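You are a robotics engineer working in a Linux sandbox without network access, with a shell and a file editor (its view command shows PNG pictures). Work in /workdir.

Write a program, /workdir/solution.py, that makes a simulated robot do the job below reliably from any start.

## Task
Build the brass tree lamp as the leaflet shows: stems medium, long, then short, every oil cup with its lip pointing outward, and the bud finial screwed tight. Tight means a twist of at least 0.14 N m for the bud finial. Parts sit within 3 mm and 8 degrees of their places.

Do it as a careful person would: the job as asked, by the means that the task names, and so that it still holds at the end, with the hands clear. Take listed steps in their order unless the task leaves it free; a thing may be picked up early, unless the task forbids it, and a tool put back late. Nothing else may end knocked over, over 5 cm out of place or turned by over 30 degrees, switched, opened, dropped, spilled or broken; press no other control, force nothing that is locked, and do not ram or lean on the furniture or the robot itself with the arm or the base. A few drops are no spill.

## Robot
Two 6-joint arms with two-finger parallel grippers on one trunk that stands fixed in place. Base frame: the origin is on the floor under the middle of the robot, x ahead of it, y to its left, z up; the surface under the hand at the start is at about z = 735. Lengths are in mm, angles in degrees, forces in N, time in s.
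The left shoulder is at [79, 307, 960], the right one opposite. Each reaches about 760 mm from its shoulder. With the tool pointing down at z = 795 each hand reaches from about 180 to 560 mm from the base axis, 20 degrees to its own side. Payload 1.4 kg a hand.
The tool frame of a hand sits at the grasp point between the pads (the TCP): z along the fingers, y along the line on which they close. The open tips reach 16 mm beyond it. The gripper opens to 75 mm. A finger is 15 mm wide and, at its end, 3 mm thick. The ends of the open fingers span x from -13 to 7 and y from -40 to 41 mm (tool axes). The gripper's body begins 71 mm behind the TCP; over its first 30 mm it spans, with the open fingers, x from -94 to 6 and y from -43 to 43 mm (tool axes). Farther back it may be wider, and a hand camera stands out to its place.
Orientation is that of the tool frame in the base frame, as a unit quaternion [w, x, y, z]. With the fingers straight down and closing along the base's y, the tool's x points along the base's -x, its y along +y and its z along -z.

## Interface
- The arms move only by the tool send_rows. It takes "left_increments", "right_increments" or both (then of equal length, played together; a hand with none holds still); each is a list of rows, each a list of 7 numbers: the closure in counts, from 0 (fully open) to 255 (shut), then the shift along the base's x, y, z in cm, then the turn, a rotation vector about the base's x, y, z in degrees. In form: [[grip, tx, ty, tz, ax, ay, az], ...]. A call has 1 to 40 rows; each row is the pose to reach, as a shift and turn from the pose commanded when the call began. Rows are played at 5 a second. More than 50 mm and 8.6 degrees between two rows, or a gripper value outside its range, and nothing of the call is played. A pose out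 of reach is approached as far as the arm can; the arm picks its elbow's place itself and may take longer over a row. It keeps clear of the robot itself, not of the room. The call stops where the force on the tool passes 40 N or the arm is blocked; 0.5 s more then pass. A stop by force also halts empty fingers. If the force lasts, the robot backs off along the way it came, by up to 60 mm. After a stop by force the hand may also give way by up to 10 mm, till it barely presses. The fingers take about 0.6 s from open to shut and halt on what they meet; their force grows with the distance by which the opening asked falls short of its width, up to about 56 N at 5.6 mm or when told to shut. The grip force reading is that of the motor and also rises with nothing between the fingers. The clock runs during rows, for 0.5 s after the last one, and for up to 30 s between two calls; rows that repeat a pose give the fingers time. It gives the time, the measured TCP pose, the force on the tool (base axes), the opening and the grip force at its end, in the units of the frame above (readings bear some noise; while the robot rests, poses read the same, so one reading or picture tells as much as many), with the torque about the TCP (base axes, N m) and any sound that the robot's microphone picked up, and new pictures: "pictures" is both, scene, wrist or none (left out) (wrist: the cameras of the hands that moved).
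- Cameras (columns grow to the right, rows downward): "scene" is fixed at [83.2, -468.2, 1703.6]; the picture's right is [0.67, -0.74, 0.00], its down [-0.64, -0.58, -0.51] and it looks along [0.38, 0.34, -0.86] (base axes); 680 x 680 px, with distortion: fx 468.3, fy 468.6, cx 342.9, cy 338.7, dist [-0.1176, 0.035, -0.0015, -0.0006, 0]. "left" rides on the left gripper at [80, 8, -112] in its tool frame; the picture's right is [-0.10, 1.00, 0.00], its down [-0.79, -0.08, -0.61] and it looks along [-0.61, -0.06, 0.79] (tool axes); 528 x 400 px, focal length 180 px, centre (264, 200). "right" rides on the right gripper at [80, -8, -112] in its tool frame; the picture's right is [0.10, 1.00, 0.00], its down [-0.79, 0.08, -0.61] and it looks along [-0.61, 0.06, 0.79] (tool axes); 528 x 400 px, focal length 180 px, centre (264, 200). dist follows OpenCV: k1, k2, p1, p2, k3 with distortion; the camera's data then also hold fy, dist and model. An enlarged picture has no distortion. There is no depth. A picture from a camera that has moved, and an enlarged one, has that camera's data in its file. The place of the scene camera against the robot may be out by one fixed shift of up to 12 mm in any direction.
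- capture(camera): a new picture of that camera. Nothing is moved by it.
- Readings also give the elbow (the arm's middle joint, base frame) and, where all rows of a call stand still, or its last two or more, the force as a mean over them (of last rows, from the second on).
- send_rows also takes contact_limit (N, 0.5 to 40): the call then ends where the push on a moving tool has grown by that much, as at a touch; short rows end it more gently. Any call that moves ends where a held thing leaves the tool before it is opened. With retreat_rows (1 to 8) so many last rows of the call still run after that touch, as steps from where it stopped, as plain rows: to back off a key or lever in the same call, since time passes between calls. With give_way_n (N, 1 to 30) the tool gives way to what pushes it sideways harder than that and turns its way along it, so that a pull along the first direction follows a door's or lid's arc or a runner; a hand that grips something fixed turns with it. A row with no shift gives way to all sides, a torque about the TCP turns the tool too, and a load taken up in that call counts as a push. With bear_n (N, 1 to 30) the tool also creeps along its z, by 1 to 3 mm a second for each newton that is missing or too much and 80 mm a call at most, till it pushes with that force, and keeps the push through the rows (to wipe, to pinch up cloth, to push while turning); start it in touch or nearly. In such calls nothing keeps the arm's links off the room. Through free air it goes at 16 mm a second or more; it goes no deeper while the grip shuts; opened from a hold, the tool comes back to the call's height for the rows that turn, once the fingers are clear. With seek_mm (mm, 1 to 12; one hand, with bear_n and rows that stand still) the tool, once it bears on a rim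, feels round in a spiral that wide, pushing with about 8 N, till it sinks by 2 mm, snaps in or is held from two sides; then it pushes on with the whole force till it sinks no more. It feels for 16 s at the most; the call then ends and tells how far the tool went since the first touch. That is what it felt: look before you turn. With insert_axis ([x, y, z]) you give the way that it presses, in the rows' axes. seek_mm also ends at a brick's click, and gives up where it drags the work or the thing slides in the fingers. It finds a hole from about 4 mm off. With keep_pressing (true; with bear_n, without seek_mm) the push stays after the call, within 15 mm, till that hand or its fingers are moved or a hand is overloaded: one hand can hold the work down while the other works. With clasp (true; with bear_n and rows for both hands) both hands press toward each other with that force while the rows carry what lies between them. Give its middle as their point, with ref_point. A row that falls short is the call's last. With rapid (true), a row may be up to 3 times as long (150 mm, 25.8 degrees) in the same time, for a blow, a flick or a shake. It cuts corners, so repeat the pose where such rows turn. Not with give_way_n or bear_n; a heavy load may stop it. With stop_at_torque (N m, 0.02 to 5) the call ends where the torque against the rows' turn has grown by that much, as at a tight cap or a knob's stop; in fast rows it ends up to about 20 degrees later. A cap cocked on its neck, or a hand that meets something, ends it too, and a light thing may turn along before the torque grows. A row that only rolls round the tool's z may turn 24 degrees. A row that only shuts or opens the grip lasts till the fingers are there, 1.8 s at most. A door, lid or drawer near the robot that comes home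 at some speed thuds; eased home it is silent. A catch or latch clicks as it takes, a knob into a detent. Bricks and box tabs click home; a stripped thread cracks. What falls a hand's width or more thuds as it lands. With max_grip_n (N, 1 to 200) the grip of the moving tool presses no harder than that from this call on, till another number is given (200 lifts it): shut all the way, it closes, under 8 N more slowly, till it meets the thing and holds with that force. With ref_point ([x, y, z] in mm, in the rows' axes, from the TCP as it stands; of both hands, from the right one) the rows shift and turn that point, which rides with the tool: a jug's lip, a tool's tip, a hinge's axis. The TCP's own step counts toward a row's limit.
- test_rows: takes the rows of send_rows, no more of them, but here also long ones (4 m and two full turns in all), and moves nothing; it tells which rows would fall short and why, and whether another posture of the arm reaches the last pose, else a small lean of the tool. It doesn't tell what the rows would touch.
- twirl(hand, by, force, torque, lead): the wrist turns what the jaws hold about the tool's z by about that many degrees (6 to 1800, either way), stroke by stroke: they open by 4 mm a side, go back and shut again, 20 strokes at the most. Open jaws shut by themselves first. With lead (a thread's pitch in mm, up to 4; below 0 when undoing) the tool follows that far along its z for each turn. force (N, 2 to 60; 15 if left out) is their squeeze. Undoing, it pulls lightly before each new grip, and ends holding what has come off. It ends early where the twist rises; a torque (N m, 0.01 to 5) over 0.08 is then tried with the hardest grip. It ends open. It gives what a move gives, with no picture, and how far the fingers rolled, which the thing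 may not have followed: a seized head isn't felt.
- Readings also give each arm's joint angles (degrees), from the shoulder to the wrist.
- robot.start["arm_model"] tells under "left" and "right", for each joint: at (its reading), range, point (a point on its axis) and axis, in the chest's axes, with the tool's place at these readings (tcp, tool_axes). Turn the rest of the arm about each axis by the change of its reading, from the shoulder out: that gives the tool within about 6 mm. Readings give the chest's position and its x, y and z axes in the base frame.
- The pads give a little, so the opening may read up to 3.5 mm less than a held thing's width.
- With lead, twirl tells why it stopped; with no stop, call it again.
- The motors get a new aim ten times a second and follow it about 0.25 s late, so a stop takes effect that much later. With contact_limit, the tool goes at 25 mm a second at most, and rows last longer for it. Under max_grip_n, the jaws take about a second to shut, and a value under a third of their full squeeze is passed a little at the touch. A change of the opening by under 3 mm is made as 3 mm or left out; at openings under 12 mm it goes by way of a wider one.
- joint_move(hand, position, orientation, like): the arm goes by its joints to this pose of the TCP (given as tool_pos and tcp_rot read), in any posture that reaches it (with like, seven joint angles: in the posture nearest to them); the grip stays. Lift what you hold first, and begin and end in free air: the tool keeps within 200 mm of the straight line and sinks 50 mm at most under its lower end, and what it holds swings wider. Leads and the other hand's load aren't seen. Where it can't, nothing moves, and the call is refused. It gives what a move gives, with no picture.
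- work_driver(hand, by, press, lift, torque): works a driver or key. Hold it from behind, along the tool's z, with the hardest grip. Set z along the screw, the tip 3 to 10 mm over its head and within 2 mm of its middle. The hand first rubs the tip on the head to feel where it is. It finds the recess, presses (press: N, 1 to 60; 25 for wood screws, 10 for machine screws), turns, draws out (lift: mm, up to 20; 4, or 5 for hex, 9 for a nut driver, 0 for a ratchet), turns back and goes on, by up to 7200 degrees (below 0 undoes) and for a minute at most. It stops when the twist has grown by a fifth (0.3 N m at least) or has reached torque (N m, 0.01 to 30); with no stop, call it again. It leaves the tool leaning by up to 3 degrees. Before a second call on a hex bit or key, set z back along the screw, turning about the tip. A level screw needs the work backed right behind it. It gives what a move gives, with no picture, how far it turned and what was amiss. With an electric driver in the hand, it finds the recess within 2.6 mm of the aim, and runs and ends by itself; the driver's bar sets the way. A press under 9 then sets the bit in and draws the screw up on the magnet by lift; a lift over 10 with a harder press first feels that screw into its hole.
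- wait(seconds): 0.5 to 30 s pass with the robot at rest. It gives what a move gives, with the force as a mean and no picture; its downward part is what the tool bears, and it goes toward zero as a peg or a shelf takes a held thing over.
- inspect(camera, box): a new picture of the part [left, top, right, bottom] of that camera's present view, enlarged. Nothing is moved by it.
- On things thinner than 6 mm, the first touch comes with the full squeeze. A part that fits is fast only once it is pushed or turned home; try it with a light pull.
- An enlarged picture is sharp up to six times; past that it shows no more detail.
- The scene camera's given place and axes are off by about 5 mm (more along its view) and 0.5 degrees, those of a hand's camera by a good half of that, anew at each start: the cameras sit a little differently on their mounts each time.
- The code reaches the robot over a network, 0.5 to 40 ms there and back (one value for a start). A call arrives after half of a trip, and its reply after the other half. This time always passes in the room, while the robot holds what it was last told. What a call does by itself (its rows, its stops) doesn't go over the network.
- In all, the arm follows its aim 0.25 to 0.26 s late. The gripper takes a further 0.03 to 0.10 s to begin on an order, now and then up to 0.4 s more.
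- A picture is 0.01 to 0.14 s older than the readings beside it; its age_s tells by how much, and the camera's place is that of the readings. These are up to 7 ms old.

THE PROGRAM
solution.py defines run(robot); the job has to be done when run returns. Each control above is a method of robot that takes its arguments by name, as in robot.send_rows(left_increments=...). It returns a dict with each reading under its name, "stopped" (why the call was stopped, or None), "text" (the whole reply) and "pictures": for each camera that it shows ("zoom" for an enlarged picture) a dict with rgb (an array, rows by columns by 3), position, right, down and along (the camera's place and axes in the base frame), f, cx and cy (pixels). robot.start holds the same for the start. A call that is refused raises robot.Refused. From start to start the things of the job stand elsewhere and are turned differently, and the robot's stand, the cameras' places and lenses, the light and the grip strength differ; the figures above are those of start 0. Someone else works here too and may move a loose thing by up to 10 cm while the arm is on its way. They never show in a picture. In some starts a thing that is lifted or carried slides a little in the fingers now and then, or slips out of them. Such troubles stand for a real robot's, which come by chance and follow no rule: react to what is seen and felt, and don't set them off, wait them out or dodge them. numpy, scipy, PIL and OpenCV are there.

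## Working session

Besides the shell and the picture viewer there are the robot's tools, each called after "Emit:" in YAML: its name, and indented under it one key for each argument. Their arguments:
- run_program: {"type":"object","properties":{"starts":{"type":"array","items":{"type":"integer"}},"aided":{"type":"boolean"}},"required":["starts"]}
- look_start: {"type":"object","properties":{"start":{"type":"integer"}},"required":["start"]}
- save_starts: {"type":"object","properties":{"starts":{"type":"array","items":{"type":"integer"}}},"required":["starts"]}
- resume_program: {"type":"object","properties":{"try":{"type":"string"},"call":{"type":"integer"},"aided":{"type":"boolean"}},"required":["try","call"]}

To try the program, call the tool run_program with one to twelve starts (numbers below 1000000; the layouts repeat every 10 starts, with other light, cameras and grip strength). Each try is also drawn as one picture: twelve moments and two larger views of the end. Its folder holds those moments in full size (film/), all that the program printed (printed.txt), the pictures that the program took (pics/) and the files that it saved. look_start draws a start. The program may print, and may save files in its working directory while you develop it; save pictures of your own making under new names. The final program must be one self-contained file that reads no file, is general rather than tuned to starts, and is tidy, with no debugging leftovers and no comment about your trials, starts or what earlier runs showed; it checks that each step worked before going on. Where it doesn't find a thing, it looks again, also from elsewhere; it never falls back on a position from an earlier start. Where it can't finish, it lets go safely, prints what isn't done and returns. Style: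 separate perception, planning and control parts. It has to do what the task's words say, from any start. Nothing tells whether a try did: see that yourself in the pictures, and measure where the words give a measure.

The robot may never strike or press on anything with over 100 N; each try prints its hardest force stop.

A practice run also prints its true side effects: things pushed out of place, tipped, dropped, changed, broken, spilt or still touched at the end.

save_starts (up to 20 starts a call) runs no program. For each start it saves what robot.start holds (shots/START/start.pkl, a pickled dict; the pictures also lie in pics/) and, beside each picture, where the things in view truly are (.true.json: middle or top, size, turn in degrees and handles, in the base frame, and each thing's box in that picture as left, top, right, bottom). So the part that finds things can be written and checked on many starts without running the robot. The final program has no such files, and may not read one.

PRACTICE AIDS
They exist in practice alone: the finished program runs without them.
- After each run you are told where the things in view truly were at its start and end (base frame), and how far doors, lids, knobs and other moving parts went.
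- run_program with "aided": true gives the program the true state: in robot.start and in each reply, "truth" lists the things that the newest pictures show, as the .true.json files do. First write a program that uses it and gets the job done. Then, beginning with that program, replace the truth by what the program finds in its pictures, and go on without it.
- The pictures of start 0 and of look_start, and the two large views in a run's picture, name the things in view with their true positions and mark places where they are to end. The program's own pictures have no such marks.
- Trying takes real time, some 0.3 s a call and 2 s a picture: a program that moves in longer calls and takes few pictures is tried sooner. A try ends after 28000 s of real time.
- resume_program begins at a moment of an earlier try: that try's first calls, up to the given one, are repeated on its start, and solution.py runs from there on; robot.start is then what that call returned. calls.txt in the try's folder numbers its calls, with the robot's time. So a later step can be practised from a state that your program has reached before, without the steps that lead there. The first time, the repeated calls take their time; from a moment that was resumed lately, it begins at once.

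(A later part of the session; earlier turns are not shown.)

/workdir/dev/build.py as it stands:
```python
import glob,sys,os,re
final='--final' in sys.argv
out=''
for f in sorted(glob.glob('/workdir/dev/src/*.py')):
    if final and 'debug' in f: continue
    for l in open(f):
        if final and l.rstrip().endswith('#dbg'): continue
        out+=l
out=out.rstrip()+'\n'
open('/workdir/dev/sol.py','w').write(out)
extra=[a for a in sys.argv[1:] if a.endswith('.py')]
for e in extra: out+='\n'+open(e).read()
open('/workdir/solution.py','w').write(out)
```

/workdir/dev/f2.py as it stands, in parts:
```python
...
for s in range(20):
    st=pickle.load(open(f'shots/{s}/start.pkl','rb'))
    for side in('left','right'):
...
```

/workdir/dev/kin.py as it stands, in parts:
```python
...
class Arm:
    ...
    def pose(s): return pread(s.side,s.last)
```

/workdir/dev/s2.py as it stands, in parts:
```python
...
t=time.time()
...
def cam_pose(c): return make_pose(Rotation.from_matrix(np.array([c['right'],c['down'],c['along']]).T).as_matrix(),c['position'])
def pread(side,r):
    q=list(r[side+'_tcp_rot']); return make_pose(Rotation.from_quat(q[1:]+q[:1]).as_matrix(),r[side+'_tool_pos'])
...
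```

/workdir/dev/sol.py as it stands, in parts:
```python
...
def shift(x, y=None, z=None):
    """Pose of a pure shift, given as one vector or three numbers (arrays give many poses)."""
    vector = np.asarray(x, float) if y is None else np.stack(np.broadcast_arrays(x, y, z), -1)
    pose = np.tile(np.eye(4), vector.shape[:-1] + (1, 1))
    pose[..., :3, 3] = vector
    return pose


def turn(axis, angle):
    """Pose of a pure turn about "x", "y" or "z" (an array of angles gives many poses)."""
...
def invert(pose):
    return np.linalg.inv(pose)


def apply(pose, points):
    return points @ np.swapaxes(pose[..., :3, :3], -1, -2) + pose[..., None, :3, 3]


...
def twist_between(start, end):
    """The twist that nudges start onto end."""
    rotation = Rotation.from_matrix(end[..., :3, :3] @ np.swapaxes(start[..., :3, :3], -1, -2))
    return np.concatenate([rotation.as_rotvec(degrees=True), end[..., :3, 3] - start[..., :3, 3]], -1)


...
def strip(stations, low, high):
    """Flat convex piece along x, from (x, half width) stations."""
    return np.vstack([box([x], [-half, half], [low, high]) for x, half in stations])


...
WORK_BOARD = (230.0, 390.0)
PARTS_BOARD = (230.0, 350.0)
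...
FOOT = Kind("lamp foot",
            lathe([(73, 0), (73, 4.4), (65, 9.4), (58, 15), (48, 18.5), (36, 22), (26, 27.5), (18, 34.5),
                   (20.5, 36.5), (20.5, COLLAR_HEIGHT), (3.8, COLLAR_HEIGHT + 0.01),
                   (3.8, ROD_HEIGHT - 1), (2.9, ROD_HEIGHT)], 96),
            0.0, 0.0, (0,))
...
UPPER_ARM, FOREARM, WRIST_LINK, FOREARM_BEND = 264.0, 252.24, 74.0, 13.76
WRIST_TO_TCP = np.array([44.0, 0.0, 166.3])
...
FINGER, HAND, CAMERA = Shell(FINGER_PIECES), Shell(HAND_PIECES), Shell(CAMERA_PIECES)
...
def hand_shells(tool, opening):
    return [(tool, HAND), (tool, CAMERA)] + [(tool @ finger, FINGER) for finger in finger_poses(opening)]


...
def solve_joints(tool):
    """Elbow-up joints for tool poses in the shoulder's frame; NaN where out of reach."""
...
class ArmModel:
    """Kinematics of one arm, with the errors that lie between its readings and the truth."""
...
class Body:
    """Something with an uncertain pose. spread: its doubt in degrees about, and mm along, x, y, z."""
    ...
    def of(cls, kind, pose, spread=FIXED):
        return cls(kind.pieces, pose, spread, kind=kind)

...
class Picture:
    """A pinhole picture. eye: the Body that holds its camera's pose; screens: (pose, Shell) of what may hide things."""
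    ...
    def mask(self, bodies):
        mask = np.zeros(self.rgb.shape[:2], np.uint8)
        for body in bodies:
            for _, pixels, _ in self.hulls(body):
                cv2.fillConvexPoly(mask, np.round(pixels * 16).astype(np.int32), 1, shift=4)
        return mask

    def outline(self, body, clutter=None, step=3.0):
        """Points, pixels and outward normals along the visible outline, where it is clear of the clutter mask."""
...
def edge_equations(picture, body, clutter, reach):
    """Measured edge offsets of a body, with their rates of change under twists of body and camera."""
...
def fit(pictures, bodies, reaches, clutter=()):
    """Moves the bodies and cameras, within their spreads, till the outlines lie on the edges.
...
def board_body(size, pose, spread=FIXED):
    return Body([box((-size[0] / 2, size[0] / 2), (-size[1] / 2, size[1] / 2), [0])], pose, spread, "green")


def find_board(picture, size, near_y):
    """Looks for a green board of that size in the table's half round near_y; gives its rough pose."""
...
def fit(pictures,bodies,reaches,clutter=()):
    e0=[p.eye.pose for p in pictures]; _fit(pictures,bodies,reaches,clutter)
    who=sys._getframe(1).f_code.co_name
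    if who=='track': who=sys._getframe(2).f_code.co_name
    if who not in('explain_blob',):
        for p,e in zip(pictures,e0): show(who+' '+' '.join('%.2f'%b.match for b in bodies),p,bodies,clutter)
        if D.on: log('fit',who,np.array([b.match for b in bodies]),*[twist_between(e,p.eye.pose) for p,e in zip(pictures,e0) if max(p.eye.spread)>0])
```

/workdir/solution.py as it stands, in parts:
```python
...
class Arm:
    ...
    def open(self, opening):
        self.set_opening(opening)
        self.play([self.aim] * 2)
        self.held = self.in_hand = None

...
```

```bash
cd /workdir; cat dev/mock.py; cat dev/m.py; cat dev/s2.py; ls runs runs/008_start0 runs/008_start0/pics
```

```text
"""Local stand-in for the robot: kinematics with errors + flat renderer. usage: mock.py layout [seed] [move] [slip]"""
import sys,os,runpy,pickle,json,time,traceback
os.environ['OMP_NUM_THREADS']='1'
sys.path.insert(0,'/workdir/dev')
import io,contextlib
with contextlib.redirect_stdout(io.StringIO()):
    from p1 import *
class Refused(Exception): pass
class Mock:
    Refused=Refused
    def __init__(s,layout,seed,flags):
        s.rng=rng=np.random.default_rng(seed); s.flags=flags; st=pickle.load(open(f'/workdir/shots/{layout}/start.pkl','rb')); s.sc=scene_of(layout,rng); s.t=0; s.A={}
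        while sum(b.kind is CUP for b in s.sc.loose)<7:
            p=s.sc.parts_board.pose[:3,3]+[rng.uniform(-80,80),rng.uniform(0,140),0]
            if min(norm(b.middle[:2]-p[:2])-b.kind.radius for b in s.sc.loose)>40: s.sc.loose.append(Body.of(CUP,shift(p)@turn('z',rng.uniform(0,360))))
        s.parts=s.sc.loose
        for side in('left','right'):
            a=A(side); a.cmd=pread(side,st); a.mount=invert(a.cmd)@cam_pose(st['pictures'][side]); a.model.mount=nudge(a.mount,rng.normal(size=6)*[.2,.2,.2,2.3,1.5,1.8])
            a.model._use(rng.normal(size=18)*([.4]*3+[7]*3+[1.7]*6+[0]*6)); a.q=a.model.read_joints(a.cmd); a.open=75.; a.held=None; s.A[side]=a
        s.start={**s.read(),'arm_model':st['arm_model'],'chest position':st['chest position'],'pictures':{k:s.shot(k) for k in s.A},'truth':[]}
    def read(s,stopped=None):
        r={'time':s.t,'stopped':stopped,'text':''}
        for k,a in s.A.items():
            P=a.model.read_pose(a.q); r[k+'_tool_pos']=list(P[:3,3]+s.rng.normal(size=3)*.1); r[k+'_tcp_rot']=list(np.roll(Rotation.from_matrix(P[:3,:3]).as_quat(),1))
            r[k+'_gripper_width']=a.open; r[k+'_contact_force']=list(s.rng.normal(size=3)); r[k+'_moment']=list(s.rng.normal(size=3)*.03); r[k+'_finger_force']=0.
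        return r
    def shot(s,side,b=(0,0,528,400)):
        a=s.A[side]; k=528/(b[2]-b[0]); f=179.8*k; c=(np.array([264,200])-b[:2])*k; C=a.model.camera(a.q); im=np.empty((800,1056,3),np.uint8); im[:]=(120,150,190); L=[]
        def add(P,col,bias=0):
            l=apply(invert(C),P)
            if l[:,2].max()<12: return
            if l[:,2].min()<12:
                i,j=np.nonzero((l[:,2]>12)[:,None]&(l[:,2]<=12)[None]); t=((12-l[i,2])/(l[j,2]-l[i,2]))[:,None]; l=np.vstack([l[l[:,2]>12],l[i]*(1-t)+l[j]*t])
            L.append((norm(l.mean(0))+bias,cv2.convexHull((((c+f*l[:,:2]/l[:,2:])*2-.5)*16).round().astype(np.int32)),col))
        for bd in s.sc.boards: add(apply(bd.pose,bd.pieces[0]),(70,110,75),1e4)
        for bd in [s.sc.foot]+s.parts:
            for p in bd.pieces: add(apply(bd.pose,p),(200,160,50))
        for o in s.A.values():
            T=o.model.tool(o.q)
            for F in finger_poses(o.open):
                for p in FINGER_PIECES: add(apply(T@F,p),(45,45,45),-100*(o is a))
            for p in HAND_PIECES: add(apply(T,p),(45,45,45))
        for _,h,col in sorted(L,key=lambda x:-x[0]): cv2.fillConvexPoly(im,h,col,shift=4)
        R=a.model.read_pose(a.q)@a.mount
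        return dict(rgb=cv2.GaussianBlur(cv2.resize(im,(528,400),interpolation=cv2.INTER_AREA),(0,0),.6),f=f,cx=c[0],cy=c[1],position=list(R[:3,3]),right=list(R[:3,0]),down=list(R[:3,1]),along=list(R[:3,2]))
    def capture(s,camera): return {'text':'','pictures':{camera:s.shot(camera)}}
    def inspect(s,camera,box):
        assert 0<=box[0]<box[2]<=528 and 0<=box[1]<box[3]<=400,box
        return {'text':'','pictures':{'zoom':s.shot(camera,np.array(box))}}
    def wait(s,seconds): s.t+=seconds; return s.read()
    def settle(s,b):
        P=b.pose
        if b.kind.reversible and P[2,2]<-.7: P=P@shift(b.kind.middle)@turn('y',180)@shift(-b.kind.middle)
        foot=s.sc.foot.pose[:3,3]; up=aligned(P,UP)
        if norm(P[:2,3]-foot[:2])<4 and tilt_of(P)<10:
            z=786+sum(o.kind.height for o in s.parts if o is not b and norm(o.pose[:2,3]-foot[:2])<1)
            if b.kind is FINIAL: z=max(z,min(P[2,3],978))
            print('   MOCK on rod',b.kind.name,'off',P[:3,3]-[*foot[:2],z],'tilt %.1f yaw %.0f'%(tilt_of(P),bearing(P[:3,0]))); b.pose=make_pose(up[:3,:3],[*foot[:2],z]); return
        for o in s.parts:
            for S in sockets_of(o):
                if b.kind is CUP and norm(S[:2,3]-P[:2,3])<4: print('   MOCK in socket',twist_between(S,P)); b.pose=make_pose(up[:3,:3],S[:3,3]); return
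        if tilt_of(P)<20: P=up
        dz=s.sc.support(b.middle)-apply(P,b.kind.corners)[:,2].min(); b.pose=shift(0,0,dz)@P; print('   MOCK set down',b.kind.name,b.middle,'fall %.1f'%-dz)
    def send_rows(s,pictures=None,**kw):
        (key,rows),=[(k,v) for k,v in kw.items() if k.endswith('increments')]; a=s.A[key.split('_')[0]]; assert 1<=len(rows)<=40; c0=prev=a.cmd; stopped=None
        for r in rows:
            assert 0<=r[0]<=255; P=nudge(c0,np.r_[r[4:],np.array(r[1:4])*10]); t=twist_between(prev,P); assert norm(t[:3])<=8.6 and norm(t[3:])<=50,t; prev=P
            q=a.model.read_joints(P); assert a.model.leeway(q)>-1.5,q; a.q=q; T=a.model.tool(q); want=75*(1-r[0]/255); s.t+=.2
            if a.held:
                a.held.pose=T@a.inh
                if want>a.open: b=a.held; a.held=None; s.settle(b)
                elif 'slip' in s.flags and s.rng.random()<.02: a.inh=nudge(a.inh,s.rng.normal(size=6)*[0,4,0,2,0,2]); print('   MOCK slide')
                elif 'drop' in s.flags and s.rng.random()<.004: b=a.held; a.held=None; print('   MOCK DROP'); s.settle(b); stopped='the held thing left the tool'; a.open=0; break
            if not a.held:
                for b in s.parts if want<a.open else []:
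                    l=apply(invert(T)@b.pose,b.kind.corners if b.kind is not CUP and not b.kind.reach else np.vstack(b.pieces[:2] if b.kind.reach else b.pieces[:-1])); m=(l[:,2]<16)&(l[:,0]<7)&(l[:,2]>-20)&(l[:,0]>-20)
                    g=apply(invert(T)@b.pose,np.array([[0,0,b.kind.grip_height],b.kind.middle]))
                    if norm((g-GRIP_POINT)*[1,.6,1]).min()<7 and want<np.ptp(l[m,1]):
                        print('   MOCK grip',b.kind.name,g[0]-GRIP_POINT); a.held=b; a.inh=shift(0,-(l[m,1].max()+l[m,1].min())/2,0)@invert(T)@b.pose; want=np.ptp(l[m,1])-.5; break
                a.open=want
            sc=copy.copy(s.sc); sc.loose=[b for b in s.parts if b is not a.held and norm(apply(invert(T),b.middle[None])[0]-GRIP_POINT)>18]
            c=sc.obstacles().clearance(a.model.shells(q[None],a.open))[0]
            if c<0.3: print('   MOCK COLLISION %.1f'%c,a.side,T[:3,3])
            if 'move' in s.flags:
                for b in s.parts:
                    if 130<norm(b.middle-T[:3,3])<170 and b.middle[2]<780 and not hasattr(b,'mv'):
                        b.mv=1
                        for _ in range(20*(s.rng.random()<.3)):
                            p=b.middle+heading(s.rng.uniform(0,360))*s.rng.uniform(40,100)
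                            if 330<p[0]<600 and abs(s.sc.edge_distance(p))>20 and p[1]<s.sc.parts_board.pose[1,3]+150 and min(norm(o.points[:,:2]-p[:2]).min() for o in s.parts+[s.sc.foot] if o is not b)>b.kind.radius+10: b.pose=shift(p-b.middle)@b.pose; print('   MOCK MOVED'); s.settle(b); break
        a.cmd=prev; s.t+=.5; a.q=a.q+s.rng.normal(size=6)*.06
        if a.held: a.held.pose=a.model.tool(a.q)@a.inh
        return s.read(stopped)
if __name__=='__main__':
    os.chdir('/workdir'); m=Mock(int(sys.argv[1]),int(sys.argv[2]) if len(sys.argv)>2 else 0,sys.argv[3:]); d='/tmp/mock'+sys.argv[1]; os.system(f'rm -rf {d}; mkdir -p {d}'); os.chdir(d)
    runpy.run_path('/workdir/solution.py')['run'](m); print('mock time',m.t,'cpu',time.process_time())
import sys,glob,cv2,numpy as np
# usage: m.py dir ncol pattern...   (numbers = dbg index, a-b ranges)
d=sys.argv[1]; n=int(sys.argv[2]); F=[]
for p in sys.argv[3:]:
    if p.replace('-','').isdigit():
        a,b=(p.split('-')*2)[:2]; F+=[f for i in range(int(a),int(b)+1) for f in glob.glob(f'{d}/dbg/{i:03d}_*')]
    else: F+=sorted(glob.glob(f'{d}/dbg/*{p}*')) if '/' not in p else sorted(glob.glob(p if p.startswith(('runs','/')) else f'{d}/{p}'))
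ims=[cv2.imread(f) for f in F]; ims=[cv2.resize(i,(int(i.shape[1]*400/i.shape[0]),400),interpolation=cv2.INTER_AREA) for i in ims]
w=max(i.shape[1] for i in ims); ims=[np.pad(i,((0,0),(0,w-i.shape[1]),(0,0))) for i in ims]; ims+=[ims[0]*0]*(-len(ims)%n)
im=np.vstack([np.hstack(ims[i:i+n]) for i in range(0,len(ims),n)]); k=min(1,1600/im.shape[1]); cv2.imwrite('/workdir/view/a.png',cv2.resize(im,None,fx=k,fy=k,interpolation=cv2.INTER_AREA)); print([f.split('/')[-1] for f in F])
import sys,time; sys.path.insert(0,'/workdir/dev')
t=time.time()
from sol import *
print('import',time.time()-t,[(k.name,len(k.points),len(k.pieces)) for k in list(KIT)+[FOOT]])
import pickle,json
np.set_printoptions(precision=2,suppress=True,linewidth=170)
def cam_pose(c): return make_pose(Rotation.from_matrix(np.array([c['right'],c['down'],c['along']]).T).as_matrix(),c['position'])
def pread(side,r):
    q=list(r[side+'_tcp_rot']); return make_pose(Rotation.from_quat(q[1:]+q[:1]).as_matrix(),r[side+'_tool_pos'])
def draw(p,bodies,clutter=()):
    im=p.rgb.copy()
    for b in bodies:
        pts,uv,n=p.outline(b,p.mask([o for o in [*bodies,*clutter] if o is not b and o.colour=='brass']))
        if not len(pts): continue
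        off,w=p.edge_offsets(b.colour,uv,n,3)
        for (u,v),o,ww in zip(uv,off,w): im[int(round(v)),int(round(u))]=(255,0,255) if abs(o)<1.5 and ww>.3 else (255,0,0)
    return im
def grid(ims,n,name='view/a.png'):
    h=max(i.shape[0] for i in ims); w=max(i.shape[1] for i in ims)
    ims=[np.pad(i,((0,h-i.shape[0]),(0,w-i.shape[1]),(0,0))) for i in ims]; ims+=[ims[0]*0]*(-len(ims)%n)
    cv2.imwrite(name,np.vstack([np.hstack(ims[i:i+n]) for i in range(0,len(ims),n)])[...,::-1])
if __name__=='__main__':
    log,G,_=pickle.load(open('runs/006_start10/log.pkl','rb')); ims=[]
    for r,c in [G[2],G[8],G[14]]:
        M=pread('right',r); eye=Body([],invert(M)@cam_pose(c),[.3,.3,.3,3,3,3]); e0=eye.pose
        p=Picture(c['rgb'],c['f'],(c['cx'],c['cy']),eye); b=Body(finger_pieces(r['right_gripper_width']),np.eye(4),colour='dark')
        fit([p],[b],(12,8,5,3,3)); print(twist_between(e0,eye.pose),b.match); ims.append(cv2.resize(draw(p,[b]),None,fx=1.25,fy=1.25))
    a,_=pickle.load(open('runs/004_start10/z.pkl','rb')); b,_=pickle.load(open('runs/004_start19/z.pkl','rb'))
    for c,k,P in [(a[13][2],FOOT,shift(478,-260,747)),(b[13][2],FOOT,shift(478,-260,747)),(a[7][2],UPPER_CROWN,shift(428,-476,747)@turn('z',78)@shift(-14,0,0))]:
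        p=Picture(c['rgb'],c['f'],(c['cx'],c['cy']),Body([],cam_pose(c))); bd=Body.of(k,P,[1,1,5,6,6,6]); track(p,bd,20); print(bd.match,twist_between(P,bd.pose)); ims.append(draw(p,[bd])[100:600,:660])
    grid(ims,3)
runs:
002_start1
003_start7
004_start10
004_start19
005_start5
006_start10
006_start3
006_start6
006_start7
007_start0
007_start4
007_start7
007_start8
008_start0
008_start4
008_start7

runs/008_start0:
calls.txt
dbg
film
film.png
pics
printed.txt
s.pkl
solution.py

runs/008_start0/pics:
000_left.json
000_left.png
000_right.json
000_right.png
000_scene.json
000_scene.png
002_right.json
002_right.png
005_zoom.json
005_zoom.png
006_right.json
006_right.png
008_zoom.json
008_zoom.png
009_right.json
009_right.png
012_zoom.json
012_zoom.png
013_right.json
013_right.png
015_right.json
015_right.png
018_right.json
018_right.png
020_right.json
020_right.png
023_right.json
023_right.png
024_zoom.json
024_zoom.png
028_right.json
028_right.png
032_zoom.json
032_zoom.png
033_left.json
033_left.png
036_left.json
036_left.png
038_left.json
038_left.png
041_left.json
041_left.png
043_left.json
043_left.png
046_left.json
046_left.png
048_left.json
048_left.png
049_zoom.json
049_zoom.png
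051_left.json
051_left.png
052_zoom.json
052_zoom.png
055_left.json
055_left.png
056_zoom.json
056_zoom.png
059_right.json
059_right.png
060_zoom.json
060_zoom.png
063_right.json
063_right.png
064_zoom.json
064_zoom.png
066_right.json
066_right.png
067_zoom.json
067_zoom.png
069_right.json
069_right.png
070_zoom.json
070_zoom.png
```

View /workdir/start0/pics/000_scene.png

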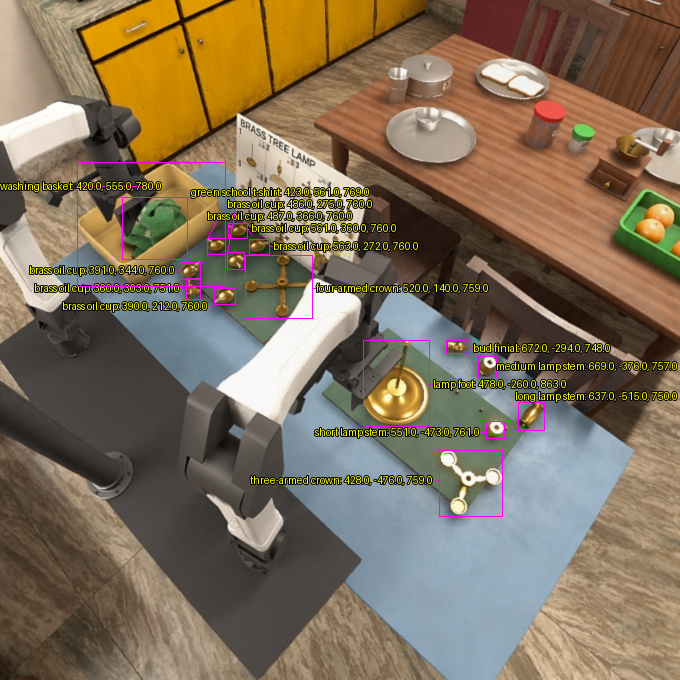

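```bash
cd /workdir; cat dev/p1.py; cat dev/c3.py | head -80; cat runs/008_start0/printed.txt | cut -c1-220 | head -60
```

```text
from s2 import *
import sol
NAMES={'medium lamp stem':MEDIUM,'long lamp stem':LONG,'short lamp stem':SHORT,'four-armed crown':LOWER_CROWN,'three-armed crown':UPPER_CROWN,'brass oil cup':CUP,'bud finial':FINIAL}
class A:
    def __init__(s,side): s.side=side; s.model=ArmModel([60,300 if side=='left' else -300,960],shift(80,0,-112))
def truth(s):
    T={}
    for ss in (s,s+10):
        for t in json.load(open(f'shots/{ss}/pics/000_scene.true.json'))['things']: T[(t['name'],tuple(t.get('centre',[0])))]=t
    return list(T.values())
def scene_of(s,rng):
    sc=Scene(); T=truth(s); fy=[t for t in T if t['name']=='lamp foot'][0]['centre'][1]
    sc.work_board=board_body(WORK_BOARD,shift(488,fy-70,747)); sc.parts_board=board_body(PARTS_BOARD,shift(488,fy+490,747)); sc.foot=Body.of(FOOT,shift(478,fy,747))
    for t in T:
        k=NAMES.get(t['name'])
        if k is None: continue
        R=turn('z',rng.uniform(0,360))@turn('y',t['tilt'])@turn('z',rng.uniform(60,300) if k is CUP else 0) if t['tilt'] else turn('z',t['yaw']+(90 if k is UPPER_CROWN else 0))
        off={CUP:6.5,UPPER_CROWN:14}.get(k,0); P=shift(t['centre'])@R@shift(-k.middle-[off,0,0]); b=Body.of(k,P)
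        b.pose=shift(0,0,sc.support(b.middle)-apply(P,k.corners)[:,2].min())@P; sc.loose.append(b)
    return sc
def descr(m,part):
    u=invert(m.grasp)[:3,2]; T=part.pose@m.grasp
    return '%s c%.0f a=%.0f%s wp=%.0f yz=%.2f -> %s'%(m.arm.side[0],m.cost,np.degrees(np.arctan2(-u[0],-u[2])),' END' if abs(u[1])>.9 else '',angle_between(T[:3,2],-UP),T[2,1],'goal' if m.stop is None else '(%.0f,%.0f t%.0f)'%(*m.stop[:2,3],tilt_of(m.stop)))
if __name__=='__main__':
  R,L=A('right'),A('left'); rng=np.random.default_rng(int(sys.argv[1]))
  for s in range(10):
    sc=scene_of(s,rng); t0=time.time(); print('== layout',s)
    for k in STACK:
        steps=[(k,sc.seat(k))]+([(CUP,sc.seat(k)@turn('z',360/k.folds*i)@shift(k.reach,0,SOCKET_FLOOR)) for i in range(k.folds)] if k.reach else [])
        for kind,goal in steps:
            c=[b for b in sc.loose if b.kind is kind]
            if not c: continue
            part=min(c,key=lambda b:b.middle[1]); out=[]
            gc=grasp_costs(R.model,sc.obstacles(part),kind,goal,(goal[2,3]+70,) if kind is CUP else (980+35+kind.grip_height,))
            d='%s(%.0f,%.0f t%.0f) goal %.1f'%(kind.name,*part.middle[:2],tilt_of(part.pose),gc.min())
            for n in range(4):
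                m=plan_move(sc,part,gc,R,L)
                if m is None: out.append('NONE'); break
                out.append(descr(m,part))
                if m.stop is None: break
                part.pose=m.stop
            if kind is not CUP or tilt_of(goal)>1 or len(out)!=2 or m is None or 't0)' not in d or s==0: print('  ',d,' | '.join(out))
            sc.loose.remove(part); part.pose=goal; sc.fitted.append(part)
    print('   time %.1f'%(time.time()-t0))
import sys; sys.path.insert(0,'/workdir/dev')
from per import *
import pickle
from scipy.optimize import least_squares
np.set_printoptions(precision=2,suppress=True,linewidth=190)
out=pickle.load(open('dev/c1.pkl','rb'))
def frames(side,q):
    F=[T(np.eye(3),BASE[side])]
    F.append(F[-1]@T(rz(q[0]),[0,0,0])@T(np.eye(3),[20,0,0]))
    F.append(F[-1]@T(ry(q[1]),[0,0,0])@T(np.eye(3),[0,0,L1]))
    F.append(F[-1]@T(ry(q[2]-BEND),[0,0,0])@T(np.eye(3),[0,0,L2]))
    F.append(F[-1]@T(ry(q[3]+BEND),[0,0,0])@T(np.eye(3),[0,0,L3]))
    F.append(F[-1]@T(rx(q[4]),[0,0,0]))
    F.append(F[-1]@T(rz(q[5]),[0,0,0])@T(np.eye(3),TOOL))
    return F
AX=[2,1,1,1,0,2]
def cols(F,o):
    R=F[:3,:3]; return np.block([[R,np.zeros((3,3))],[np.radians(np.cross(R.T,o-F[:3,3]).T),R]])
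for s in out:
  for side in('right','left'):
    L=[o for o in out[s] if o[0]==side and o[5]>0.6]
    X0=np.mean([inv(o[2])@o[3] for o in L],0); X0=T(Rot.from_matrix(X0[:3,:3]).as_matrix(),X0[:3,3])
    res={}
    for name in ['off','off+geo','off+lin','off+sin','off+shift','off+sin2','off+rot']:
        A=[];y=[];C=[]
        for o in L:
            q=ik(side,o[2]); F=frames(side,q); E=o[2]@X0; c=[cols(f,E[:3,3]) for f in F]
            Jq=np.stack([c[i][:,AX[i]] for i in range(6)],1)
            B=[Jq*2,cols(E,E[:3,3])*[.3,.3,.3,2.5,2.5,2.5]]
            if 'geo' in name: B+=[x*[.7,.7,.7,3,3,3] for x in c]
            if 'lin' in name: B+=[Jq*D(q-[0,20,90,50,0,0])*1]
            if 'sin' in name: B+=[Jq*np.sin(D(q))*1,Jq*np.cos(D(q))*1]
            if 'sin2' in name: B+=[Jq*np.sin(2*D(q))*.5,Jq*np.cos(2*D(q))*.5]
            if 'shift' in name: B+=[c[0]*[.5,.5,.5,10,10,10]]
            if 'rot' in name: 
                Jt=np.stack([cols(F[i],o[2][:3,3])[:,AX[i]] for i in range(6)],1); Jt[:3]=0; B+=[Jt*2]
            A.append(np.hstack(B)); y.append(gap(o[4],E)); C.append(np.linalg.inv(o[6])+np.diag([.05,.05,.05,.2,.2,.2])**2)
        W=[np.linalg.cholesky(np.linalg.inv(c)).T for c in C]
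        AA=np.vstack([w@a for w,a in zip(W,A)]); yy=np.concatenate([w@v for w,v in zip(W,y)])
        x=np.linalg.solve(AA.T@AA+np.eye(AA.shape[1]),AA.T@yy)
        good=[np.sqrt(np.diag(c)).max()<1.6 for c in C]
        e=np.array([v-a@x for a,v in zip(A,y)])
        res[name]='%s %.0f (%.2f %.1f)'%(name,((AA@x-yy)**2).sum()+x@x,np.sqrt((e[good][:,:3]**2).mean()),np.sqrt((e[good][:,3:]**2).mean()))
    print(s,side[0],*res.values())
[2 4s c1] fit measure_board [0.88] [-1.35 -2.35  0.04 -1.22  0.6   1.34]
[4 5s c1] fit find_mount [0.44] [-0.06 -0.07  0.09  0.57 -0.06 -2.86]
[5 5s c2] fit learn_posture [0.91] [ -1.45  -2.13  -1.3  -19.56  12.98  -0.46]
[7 8s c2] fit find_mount [0.61] [-0.07 -0.11  0.08  0.55 -0.07 -2.66]
[8 8s c2] fit learn_posture [0.85] [-0.74  0.23 -1.84  6.68 13.08 -2.18]
[10 12s c2] fit find_mount [0.62] [ 0.02 -0.13  0.08  0.66  0.08 -2.92]
[11 12s c3] fit learn_posture [0.89] [-0.6  -0.43 -1.47 -5.92 12.74  0.37]
[13 16s c3] fit learn_posture [0.85] [-0.27 -0.22  0.97 -0.05 -4.24 -0.72]
[15 18s c3] fit learn_posture [0.82] [ 0.01 -0.52 -1.31 -7.84  4.47 -2.43]
[17 22s c4] fit learn_posture [0.97] [-0.85  0.11 -2.41 -3.92 16.49  0.19]
[19 25s c4] fit find_foot [0.79]
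[20 25s c4] fit find_foot [0.98]
[23 30s c4] fit measure_board [0.78] [-0.08  0.11 -0.    0.    0.   -0.02]
[26 37s c4] fit find_mount [0.89] [-0.01  0.09 -0.12  0.02 -0.4  -0.07]
[27 37s c4] fit learn_posture [0.91 0.85 0.83] [-0.85  3.58 -0.92 26.64 11.27  5.57]
[29 41s c5] fit learn_posture [0.74 0.86 0.  ] [-0.55 -0.25 -1.49 -0.04  8.96 -3.58]
[31 44s c5] fit learn_posture [0.84 0.88 0.85] [ 0.05 -0.33 -0.84 -0.5   5.17 -2.76]
[33 46s c6] fit learn_posture [0.89 0.88 0.87] [-0.14 -0.08 -0.81 -0.62  7.45 -2.91]
[35 48s c6] fit learn_posture [0.91 0.88 0.09] [-0.05 -0.27 -1.24 -3.76  3.57 -2.16]
[37 52s c6] fit learn_posture [0.   0.86 0.  ] [ 0.19 -0.09 -1.7  -4.71  1.29 -1.07]
[37 52s c6] right [ 0.11 -0.81 -0.38  0.89 10.37 -2.05 -0.38 -0.12  0.18 -1.15  1.59 -1.13 -0.02 -0.3  -0.02 -0.41 -0.07 -0.18] [ 0.02 -0.13  0.08  1.6   0.56 -2.24]
[37 52s c6] left [ 0.64 -0.05 -0.87 37.42 17.78  1.85 -0.87 -0.29  0.9   2.52  1.95 -1.87 -0.12 -0.15 -0.    0.75 -0.58  0.01] [-0.01  0.09 -0.12 -0.81 -1.05 -0.75]
[37 52s c6] [ 493.45 -331.67  747.  ] -1.544078521719234 [509.4  228.62 747.  ] -2.210419166477586 [ 487.81 -261.4   747.  ]
[39 55s c6] fit learn_posture [0.92 0.82 0.67] [-0.   -0.06  0.07  0.54  0.9  -0.14]
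[42 56s c7] fit learn_posture [0.85 0.88 0.  ] [-0.43 -0.38 -0.53 -1.16  1.29  0.49]
[45 58s c7] fit learn_posture [0.93 0.87 0.61] [-0.08 -0.03  0.05  0.74  0.68 -0.38]
[48 63s c7] fit learn_posture [0.94 0.86 0.85] [-0.23  0.55 -0.06  4.11  0.5  -1.11]
[51 69s c7] fit learn_posture [0.91 0.   0.96] [ 0.84 -0.04  0.3   2.15 -5.33 -3.96]
[54 71s c7] fit learn_posture [0.89 0.9  0.94] [ 0.49 -0.35 -0.45 -1.99 -2.24 -0.73]
[57 74s c8] fit learn_posture [0.91 0.   0.91] [-0.76  0.46 -0.14  3.65  4.18 -1.02]
[58 74s c8] right [ 0.05 -1.23 -0.5  -0.28 11.3   2.48 -0.5   1.05  0.54 -2.05  1.5  -1.28 -0.1  -0.12 -0.02 -1.04 -0.17 -0.45]
[58 74s c8] left [ 0.57 -0.11 -0.75 37.56 16.43  0.79 -0.75 -0.35  0.91  2.58  1.99 -1.58 -0.06 -0.14 -0.01  0.72 -0.34 -0.42]
```

```bash
cd /workdir; cat dev/c1.py; cat runs/006_start10/solution.py | tail -50; cat runs/008_start0/pics/002_right.json; python3 -c "
import pickle
st=pickle.load(open('shots/0/start.pkl','rb')); print(st['arm_model']['right'])"
```

```text
import sys; sys.path.insert(0,'/workdir/dev')
from per import *
import pickle
np.set_printoptions(precision=2,suppress=True,linewidth=170)
def slab(w,l):
    return [box((x0,x1),(y0,y1),(0,)) for x0,x1 in [(-w/2,w/2)] for y0,y1 in [(-l/2,l/2)]]
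FOOT=lathe([(73,0),(73,5),(65,9),(58,15),(40,24),(20,35),(21,37),(21,41),(4,41),(4,233)],96)
out={}
for s,fy in [(10,-260),(3,-310),(6,-260),(7,-260)]:
    log,G,truth=pickle.load(open(f'runs/006_start{s}/log.pkl','rb')); ims=[]; out[s]=[]
    for side,cmd,r,c in log:
        C=cam_pose(c); M=pread(side,r); CT=inv(C)@M
        eye=Body([],C,[3,3,3,8,8,8])
        p=Picture(c,eye,[apply(CT,x) for x in finger_pieces(r[side+'_gripper_width']+0)+BODY])
        bs=[Body(slab(230,390),T(np.eye(3),[488,fy-70,747]),[0]*6,'green'),Body(slab(230,350),T(np.eye(3),[488,fy+490,747]),[0]*6,'green')]
        foot=Body(FOOT,T(np.eye(3),[478,fy,747]),[0]*6)
        q,res,sd=refine([p],bs,[12,12,8,5,3,2,2],others=[foot],noise=0.7)
        ims.append(draw(p,bs+[foot]))
        if sd is None: continue
        d=gap(eye.pose@CT,M)
        out[s].append((side,qread(side,r),M,C,eye.pose,q,sd[-6:,-6:],r[side+'_gripper_width']))
        
    cv2.imwrite(f'view/c{s}.png',np.vstack([np.hstack(ims[i:i+3]) for i in (0,14,30)])[...,::-1])
pickle.dump(out,open('dev/c1.pkl','wb'))
import sys; sys.path.insert(0,'/workdir/dev')
from kin import *
import pickle,time
np.set_printoptions(precision=2,suppress=True,linewidth=160)
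def proj(c,P):
    d=np.array(P,float)-c['position']; x=d@c['right']/(d@c['along']); y=d@c['down']/(d@c['along'])
    k=c.get('dist',[0,0]); r2=x*x+y*y; s=1+k[0]*r2+k[1]*r2*r2
    return c['cx']+c['f']*x*s, c['cy']+c['f']*y*s
def ok(side,M):
    q=ik(side,M); return q is not None and abs(q[3])<85 and abs(q[4])<85 and abs(q[5])<115 and 25<q[2]<165
def run(robot):
    t0=time.time(); print('t0',t0)
    A=Arm(robot,'right'); B=Arm(robot,'left'); log=[]; sc=robot.start['pictures']['scene']; G=[]
    truth=robot.start['truth']
    fy=[t for t in truth if 'three' in t['name']][0]['centre'][1]
    if sc['position'][2]<1100:
        p=np.array([300,-400,900.]); d=p-sc['position']; az=np.degrees(np.arctan2(d[1],d[0]))
        for dz,g in [(0,0),(-90,0),(-90,150),(-45,150),(0,255)]:
            A.grip=g; A.go(tool(p,az+dz,0),hold=3)
            for c,w in [(p+[0,0,50],75),(p+[0,0,130],150)]:
                u,v=proj(sc,c); G.append((A.last,robot.inspect(camera='scene',box=[int(u-w),int(v-w),int(u+w),int(v+w)])['pictures']['zoom']))
            G.append((A.last,robot.inspect(camera='right',box=[132,120,396,320])['pictures']['zoom']))
        A.grip=0
    rng=np.random.default_rng(0)
    for arm,side in ((A,'right'),(B,'left')):
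        n=0
        while n<22:
            if side=='right': p=[rng.uniform(260,360),rng.uniform(-520,-20),rng.uniform(880,1060)] if n<14 else [rng.uniform(400,560),rng.uniform(-520,-20),rng.uniform(1050,1080)]
            else: p=[rng.uniform(280,480),rng.uniform(50,400),rng.uniform(900,1040)]
            M=tool(p,rng.uniform(-60,60),rng.uniform(-15,45))
            if not ok(side,M): continue
            if n==14 and side=='right': arm.go(tool([330,-300,1070],0,25))
            arm.grip=255*(n%2); arm.go(M); n+=1
            r=robot.capture(camera=side); log.append((side,arm.cmd,arm.last,r['pictures'][side]))
        if side=='right': arm.go(tool([330,-400,1070],0,25))
    print('real',time.time()-t0)
    pickle.dump((log,G,truth),open('log.pkl','wb'))
{"position": [297.2, -300.2, 1136.9], "right": [-0.0908, 0.9955, -0.0262], "down": [0.599, 0.0757, 0.7972], "along": [0.7955, 0.0566, -0.6032], "f": 179.8, "cx": 264.0, "cy": 200.0, "age_s": 0.092}{'at': [11.78, 7.48, 0.0, 91.87, 80.64, 89.8, 11.66], 'range': [[-148.0, 173.0], [-88.0, 118.0], [0.0, 0.0], [2.0, 175.0], [-88.0, 88.0], [2.0, 178.0], [-118.0, 118.0]], 'point': [[60.0, -300.0, -40.9], [79.6, -295.9, 0.0], [79.6, -295.9, 0.0], [113.2, -288.9, 261.8], [359.4, -237.5, 281.1], [398.1, -229.5, 207.1], [359.4, -237.4, 171.8]], 'axis': [[0.0, 0.0, 1.0], [-0.2042, 0.9789, 0.0], [0.0, 0.0, 0.0], [-0.2042, 0.9789, 0.0], [-0.2042, 0.9789, 0.0], [-0.9789, -0.2042, 0.0], [-0.0007, 0.0035, -1.0]], 'slides': [False, False, False, False, False, False, False], 'tcp': [315.3, -237.1, 40.9], 'tool_axes': [[-1.0, -0.0022, 0.0007], [-0.0022, 1.0, 0.0035], [-0.0007, 0.0035, -1.0]]}
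```

```bash
cd /workdir; python3 dev/build.py; cat > dev/c4.py <<'E'
# gather edge measurements of boards in all calibration pictures
from s2 import *
import glob
out=[]
SH={'right':[60,-300,960.2],'left':[60,300,960.2]}
def measure(tag,side,c,q,opening,fy,eye0,boards,mount,dq=None):
    m=ArmModel(SH[side],mount)
    p=Picture(c['rgb'],c['f'],(c['cx']-.5,c['cy']-.5),Body([],eye0,[3,3,3,15,15,15]),[i for i in hand_shells(eye0@invert(mount),opening) if i[1] is not CAMERA])
    foot=Body.of(FOOT,shift(478,fy,747))
    fit([p],boards,(6,4,3,2,2,2),[foot])
    rows=[]
    for i,b in enumerate(boards):
        if b.match<.6: continue
        pts,px,n=p.outline(b,p.mask([foot])); off,cl,Jb,Je=edge_equations(p,b,p.mask([foot]),2)
        w=(cl>.5)*np.clip(1-(off/1.5)**2,0,1)**2
        l=apply(invert(b.pose),pts); ex=np.abs(l[:,0])>114.9
        sx=(Jb[:,3:]@b.pose[:3,0])*np.sign(l[:,0])*ex; sy=(Jb[:,3:]@b.pose[:3,1])*np.sign(l[:,1])*~ex
        d=(px-p.centre); r2=(d**2).sum(1)/p.focal**2
        near=(Jb[:,5]<0)  # top edge whose side face is seen
        rows.append(dict(i=i,off=off,w=w,Jb=Jb,Je=Je,size=np.c_[sx,sy],lens=np.c_[(d*n).sum(1)/100,n,(d*n).sum(1)*r2/100],near=near))
    if rows: out.append(dict(tag=tag,side=side,q=q,dq=dq,eye=p.eye.pose,mount=mount,rows=rows,boards=[b.pose for b in boards]))
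    return [round(b.match,2) for b in boards]
c1=pickle.load(open('dev/c1.pkl','rb'))
for s,fy in [(10,-260),(3,-310),(6,-260),(7,-260)]:
    log,G,truth=pickle.load(open(f'runs/006_start{s}/log.pkl','rb')); k=0
    boards=[board_body(WORK_BOARD,shift(488,fy-70,747)),board_body(PARTS_BOARD,shift(488,fy+490,747))]
    res=[]
    for side,cmd,r,c in log:
        C=cam_pose(c); M=pread(side,r); e=[o for o in c1[s] if np.abs(o[3]-C).max()<.01]
        if not e: continue
        q=solve_joints(shift(-np.array(SH[side]))@M); qc=solve_joints(shift(-np.array(SH[side]))@cmd)
        res.append(max(measure(s,side,c,q,r[side+'_gripper_width'],fy,e[0][4],boards,invert(M)@C,qc-q)))
    print(s,np.mean(res),len(res))
for s,fy in [(0,-260),(4,None),(7,-260)]:
    d=f'runs/008_start{s}'; st=pickle.load(open(f'shots/{s}/start.pkl','rb')); fy=[t for t in json.load(open(f'shots/{s}/pics/000_scene.true.json'))['things']+json.load(open(f'shots/{s+10}/pics/000_scene.true.json'))['things'] if t['name']=='lamp foot'][0]['centre'][1]
    boards=[board_body(WORK_BOARD,shift(488,fy-70,747)),board_body(PARTS_BOARD,shift(488,fy+490,747))]; res=[]
    for f in sorted(glob.glob(d+'/pics/*_right.png')+glob.glob(d+'/pics/*_left.png')):
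        if '/000_' in f: continue
        side='right' if 'right' in f else 'left'; c=json.load(open(f[:-3]+'json')); c['rgb']=cv2.imread(f)[...,::-1].copy(); mount=invert(pread(side,st))@cam_pose(st['pictures'][side]); C=cam_pose(c)
        q=solve_joints(shift(-np.array(SH[side]))@C@invert(mount))
        p=Picture(c['rgb'],c['f'],(c['cx']-.5,c['cy']-.5),Body([],C,[3,3,3,15,15,15]),[i for i in hand_shells(invert(mount@invert(C)),75) if i[1] is not CAMERA])
        b=boards[side=='left']; F=find_board(p,2*b.pieces[0].max(0)[:2],b.pose[1,3])
        if F is None: continue
        p.eye.pose=b.pose@invert(F)@C; fit([p],boards,(10,8,6,4,3))
        res.append(max(measure(100+s,side,c,q,75,fy,p.eye.pose,boards,mount)))
    print(s,res)
pickle.dump(out,open('dev/c4.pkl','wb'))
E
time python3 dev/c4.py
```

```text
import 1.0684566497802734 [('four-armed crown', 859, 10), ('three-armed crown', 587, 8), ('oil cup', 276, 4), ('medium stem', 342, 5), ('long stem', 374, 5), ('short stem', 254, 5), ('bud finial', 241, 5), ('lamp foot', 2633, 6)]
10 0.8823076923076923 39
3 0.8453658536585367 41
6 0.8717948717948718 39
7 0.89 39
0 [np.float64(0.88), np.float64(0.91), np.float64(0.84), np.float64(0.9), np.float64(0.85), np.float64(0.83), np.float64(0.96), np.float64(0.91), np.float64(0.91), np.float64(0.86), np.float64(0.89), np.float64(0.87), np.float64(0.91), np.float64(0.87), np.float64(0.92), np.float64(0.86), np.float64(0.94), np.float64(0.93), np.float64(0.91), np.float64(0.9), np.float64(0.91)]
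4 [np.float64(0.93), np.float64(0.92), np.float64(0.9), np.float64(0.9), np.float64(0.92), np.float64(0.89), np.float64(0.85), np.float64(0.93), np.float64(0.94), np.float64(0.89), np.float64(0.89), np.float64(0.92), np.float64(0.93), np.float64(0.86), np.float64(0.95), np.float64(0.88), np.float64(0.94), np.float64(0.96), np.float64(0.94), np.float64(0.9), np.float64(0.94)]
7 [np.float64(0.93), np.float64(0.93), np.float64(0.93), np.float64(0.87), np.float64(0.93), np.float64(0.93), np.float64(0.9), np.float64(0.93), np.float64(0.93), np.float64(0.87), np.float64(0.88), np.float64(0.89), np.float64(0.92), np.float64(0.92), np.float64(0.92), np.float64(0.9), np.float64(0.89), np.float64(0.94), np.float64(0.91), np.float64(0.89)]
real	0m17.038s
user	0m21.814s
sys	0m0.466s
```

```bash
cd /workdir; cat > dev/c5.py <<'E'
from s2 import *
out=pickle.load(open('dev/c4.pkl','rb'))
SH={'right':[60,-300,960.2],'left':[60,300,960.2]}
def frames(side,q):
    F=[shift(np.array(SH[side]))@turn('z',q[0])]
    F.append(F[-1]@shift(20,0,0)@turn('y',q[1])); F.append(F[-1]@shift(0,0,UPPER_ARM)@turn('y',q[2]-FOREARM_BEND))
    F.append(F[-1]@shift(0,0,FOREARM)@turn('y',q[3]+FOREARM_BEND)); F.append(F[-1]@shift(0,0,WRIST_LINK)@turn('x',q[4])); F.append(F[-1]@turn('z',q[5])); F.append(F[-1]@shift(WRIST_TO_TCP))
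    return F
AX=[2,1,1,1,0,2]
def cols(R,p,o): return np.block([[R,np.zeros((3,3))],[np.radians(np.cross(R.T,o-p).T),R]])
def torques(F):
    # unit masses: upper arm mid, forearm mid, wrist, hand axis, hand x offset
    pts=[(1,apply(F[1],np.array([[0,0,130.]]))[0],1.0),(2,apply(F[2],np.array([[0,0,120.]]))[0],1.0),(3,apply(F[3],np.array([[0,0,60.]]))[0],.6),(5,apply(F[6],np.array([[-30,0,-100.]]))[0],.9)]
    t=np.zeros(6)
    for j in range(6):
        for l,p,m in pts:
            if l>=j: t[j]+=np.cross(p-F[j][:3,3],[0,0,-9.81*m])@F[j][:3,AX[j]]/1000
    return t
def solve(terms,verbose=False,noise=(.03,.1),subset=None):
    idx={}; sd=[]
    def P(key,s):
        if key not in idx: idx[key]=np.arange(len(sd),len(sd)+len(s)); sd.extend(s)
        return idx[key]
    blocks=[]
    for o in out:
        if subset and not subset(o): continue
        q=o['q']; F=frames(o['side'],q); E=F[6]@o['mount']; e=E[:3,3]; k=(o['tag'],o['side'])
        Jq=np.stack([cols(F[i][:3,:3],F[i][:3,3],e)[:,AX[i]] for i in range(6)],1); t=torques(F)
        B=[(P(k+('off',),[2]*6),Jq),(P(k+('mount',),[.3]*3+[2.5]*3),cols(E[:3,:3],e,e))]
        if 'base' in terms: B.append((P(k+('base',),[.6,.6,.6,10,10,10]),cols(np.eye(3),F[0][:3,3],e)))
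        if 'stand' in terms: B.append((P((o['tag'],'stand'),[.01,.01,1,10,10,3]),cols(np.eye(3),np.array([0,0,0.]),e)))
        if 'grav' in terms: B.append((P('grav',[3]*6),Jq*t))
        if 'gravi' in terms: B.append((P(k+('grav',),[.1,.05,.08,.25,.25,.5]),Jq*t))
        if 'sign' in terms: B.append((P('sign',[1]*6),Jq*np.tanh(t/.05)))
        if 'signi' in terms: B.append((P(k+('sign',),[.15]*6),Jq*np.tanh(t/.05)))
        if 'dir' in terms and o['dq'] is not None: B.append((P('dir',[1]*6),Jq*np.tanh(o['dq']/.08)))
        qq=np.radians(q-[0,20,90,50,0,0])
        if 'lin' in terms: B.append((P('lin',[1]*6),Jq*qq))
        if 'lini' in terms: B.append((P(k+('lin',),[.5]*6),Jq*qq))
        if 'sini' in terms: B+=[(P(k+('sin',),[.5]*6),Jq*np.sin(qq)),(P(k+('cos',),[.5]*6),Jq*np.cos(qq))]
        if 'sin2i' in terms: B+=[(P(k+('sin2',),[.2]*6),Jq*np.sin(2*qq)),(P(k+('cos2',),[.2]*6),Jq*np.cos(2*qq))]
        if 'geo' in terms: B+=[(P(('geo',i),[.5]*3+[3]*3),cols(F[i][:3,:3],F[i][:3,3],e)) for i in range(6)]
        if 'geoi' in terms: B+=[(P(k+('geo',i),[.3]*3+[1.5]*3),cols(F[i][:3,:3],F[i][:3,3],e)) for i in range(6)]
        ii=np.concatenate([b[0] for b in B]); Jc=np.hstack([b[1] for b in B]); d0=twist_between(o['eye'],E)
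        A=[];y=[];N=[]; ex=[P('size',[2]*4),P('lens',[1,1,1,.5] if 'lens' in terms else [1e-3]*4),P(k+('lens',),[1,1,1,.01] if 'lensi' in terms else [1e-3]*4),P((o['tag'],'boards'),[1.5,10,10]*2 if 'boards' in terms else [.001,.01,.01]*2),P('bias',[1,1]),P('b0',[.001,3,3]*2)]
        for r in o['rows']:
            n=len(r['off']); w=np.sqrt(r['w'])[:,None]/.6; S=np.zeros((n,4)); S[:,2*r['i']:2*r['i']+2]=r['size']; Bd=np.zeros((n,6)); Bd[:,3*r['i']:3*r['i']+3]=r['Jb'][:,2:5]
            A.append(w*np.c_[r['Je']@Jc,S,r['lens'],r['lens'],Bd,np.ones(n),r['Jb'][:,5]*r['near']*-1,Bd]); y.append(w[:,0]*(r['off']-r['Je']@d0)); N.append(w*r['Je']@np.c_[Jq*noise[0],np.eye(6)[:,3:]*noise[1]])
        A=np.vstack(A); y=np.concatenate(y); N=np.vstack(N); ii=np.concatenate([ii]+ex)
        K=np.linalg.inv(N.T@N+np.eye(9)); Ay=np.c_[A,y]; H=Ay.T@Ay-(Ay.T@N)@K@(N.T@Ay)
        Je=np.vstack([np.sqrt(r['w'])[:,None]/.6*r['Je'] for r in o['rows']])
        blocks.append((ii,H,-np.linalg.slogdet(K)[1],A,y,Je,o,Jq))
    sd=np.array(sd); H=np.zeros((len(sd),)*2); g=np.zeros(len(sd)); c=0; ld=0
    for ii,h,l,*_ in blocks: H[np.ix_(ii,ii)]+=h[:-1,:-1]; g[ii]+=h[:-1,-1]; c+=h[-1,-1]; ld+=l
    Hs=H*sd*sd[:,None]+np.eye(len(sd)); x=np.linalg.solve(Hs,g*sd); chi=c-x@(g*sd); x=x*sd
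    res=np.array([np.linalg.solve(Je.T@Je+np.diag([1]*3+[.05]*3),Je.T@(y-A@x[ii])) for ii,_,_,A,y,Je,o,_ in blocks])
    print('%-50s chi %.0f ev %.0f rms %.2f %.2f'%(' '.join(terms),chi,chi+ld+np.linalg.slogdet(Hs)[1],np.sqrt((res[:,:3]**2).mean()),np.sqrt((res[:,3:]**2).mean())))
    if verbose:
        s=np.sqrt(np.diag(np.linalg.inv(Hs)))*sd
        for k,i in idx.items():
            if (isinstance(k,str) or verbose>1 or k[0]=='geo') and sd[i].max()>.02: print('  ',k,x[i],'' if verbose>1 else s[i])
    return blocks,x,idx,res
if __name__=='__main__':
  for t in sys.argv[1:]: solve(t.strip('!').split(),t.count('!'))
E
time python3 dev/c5.py "boards" "boards base" "boards stand" "boards stand grav" "boards stand sign" "boards stand dir" "boards stand lens" "boards stand lensi" "boards stand lin" "boards stand lini" "boards stand sini" "boards stand geo" "boards stand geoi" "boards stand grav sign dir lens !"
```

```text
import 1.0519680976867676 [('four-armed crown', 859, 10), ('three-armed crown', 587, 8), ('oil cup', 276, 4), ('medium stem', 342, 5), ('long stem', 374, 5), ('short stem', 254, 5), ('bud finial', 241, 5), ('lamp foot', 2633, 6)]
boards                                             chi 15005 ev 17911 rms 0.24 1.86
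boards base                                        chi 11798 ev 14979 rms 0.21 1.71
boards stand                                       chi 14771 ev 17726 rms 0.24 1.84
boards stand grav                                  chi 14067 ev 17070 rms 0.23 1.84
boards stand sign                                  chi 14331 ev 17318 rms 0.23 1.83
boards stand dir                                   chi 14654 ev 17671 rms 0.24 1.84
boards stand lens                                  chi 14452 ev 17435 rms 0.24 1.85
boards stand lensi                                 chi 14156 ev 17278 rms 0.24 1.83
boards stand lin                                   chi 14305 ev 17310 rms 0.24 1.85
boards stand lini                                  chi 13438 ev 16747 rms 0.23 1.82
boards stand sini                                  chi 13052 ev 16508 rms 0.23 1.81
boards stand geo                                   chi 14065 ev 17136 rms 0.24 1.83
boards stand geoi                                  chi 12768 ev 16288 rms 0.23 1.76
boards stand grav sign dir lens                    chi 13597 ev 16714 rms 0.23 1.84
   grav [ 0.    0.04  0.04  0.27 -0.03 -2.65] [3.   0.   0.02 0.03 0.08 2.35]
   sign [ 0.   -0.2   0.23  0.07  0.1   0.25] [1.   0.47 0.48 0.01 0.01 0.15]
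   dir [ 0.    0.01  0.01  0.02 -0.05 -0.02] [0.01 0.01 0.01 0.01 0.01 0.01]
   size [-0.45  0.47 -0.69  0.29] [0.05 0.07 0.06 0.07]
   lens [-0.43 -0.03 -0.83  0.04] [0.04 0.03 0.08 0.01]
   bias [ 0.15 -1.44] [0.02 0.1 ]
   b0 [ 0.    0.17 -0.03  0.   -1.    0.26] [0.   2.58 2.57 0.   2.57 2.57]
real	0m5.131s
user	0m7.670s
sys	0m0.150s
```

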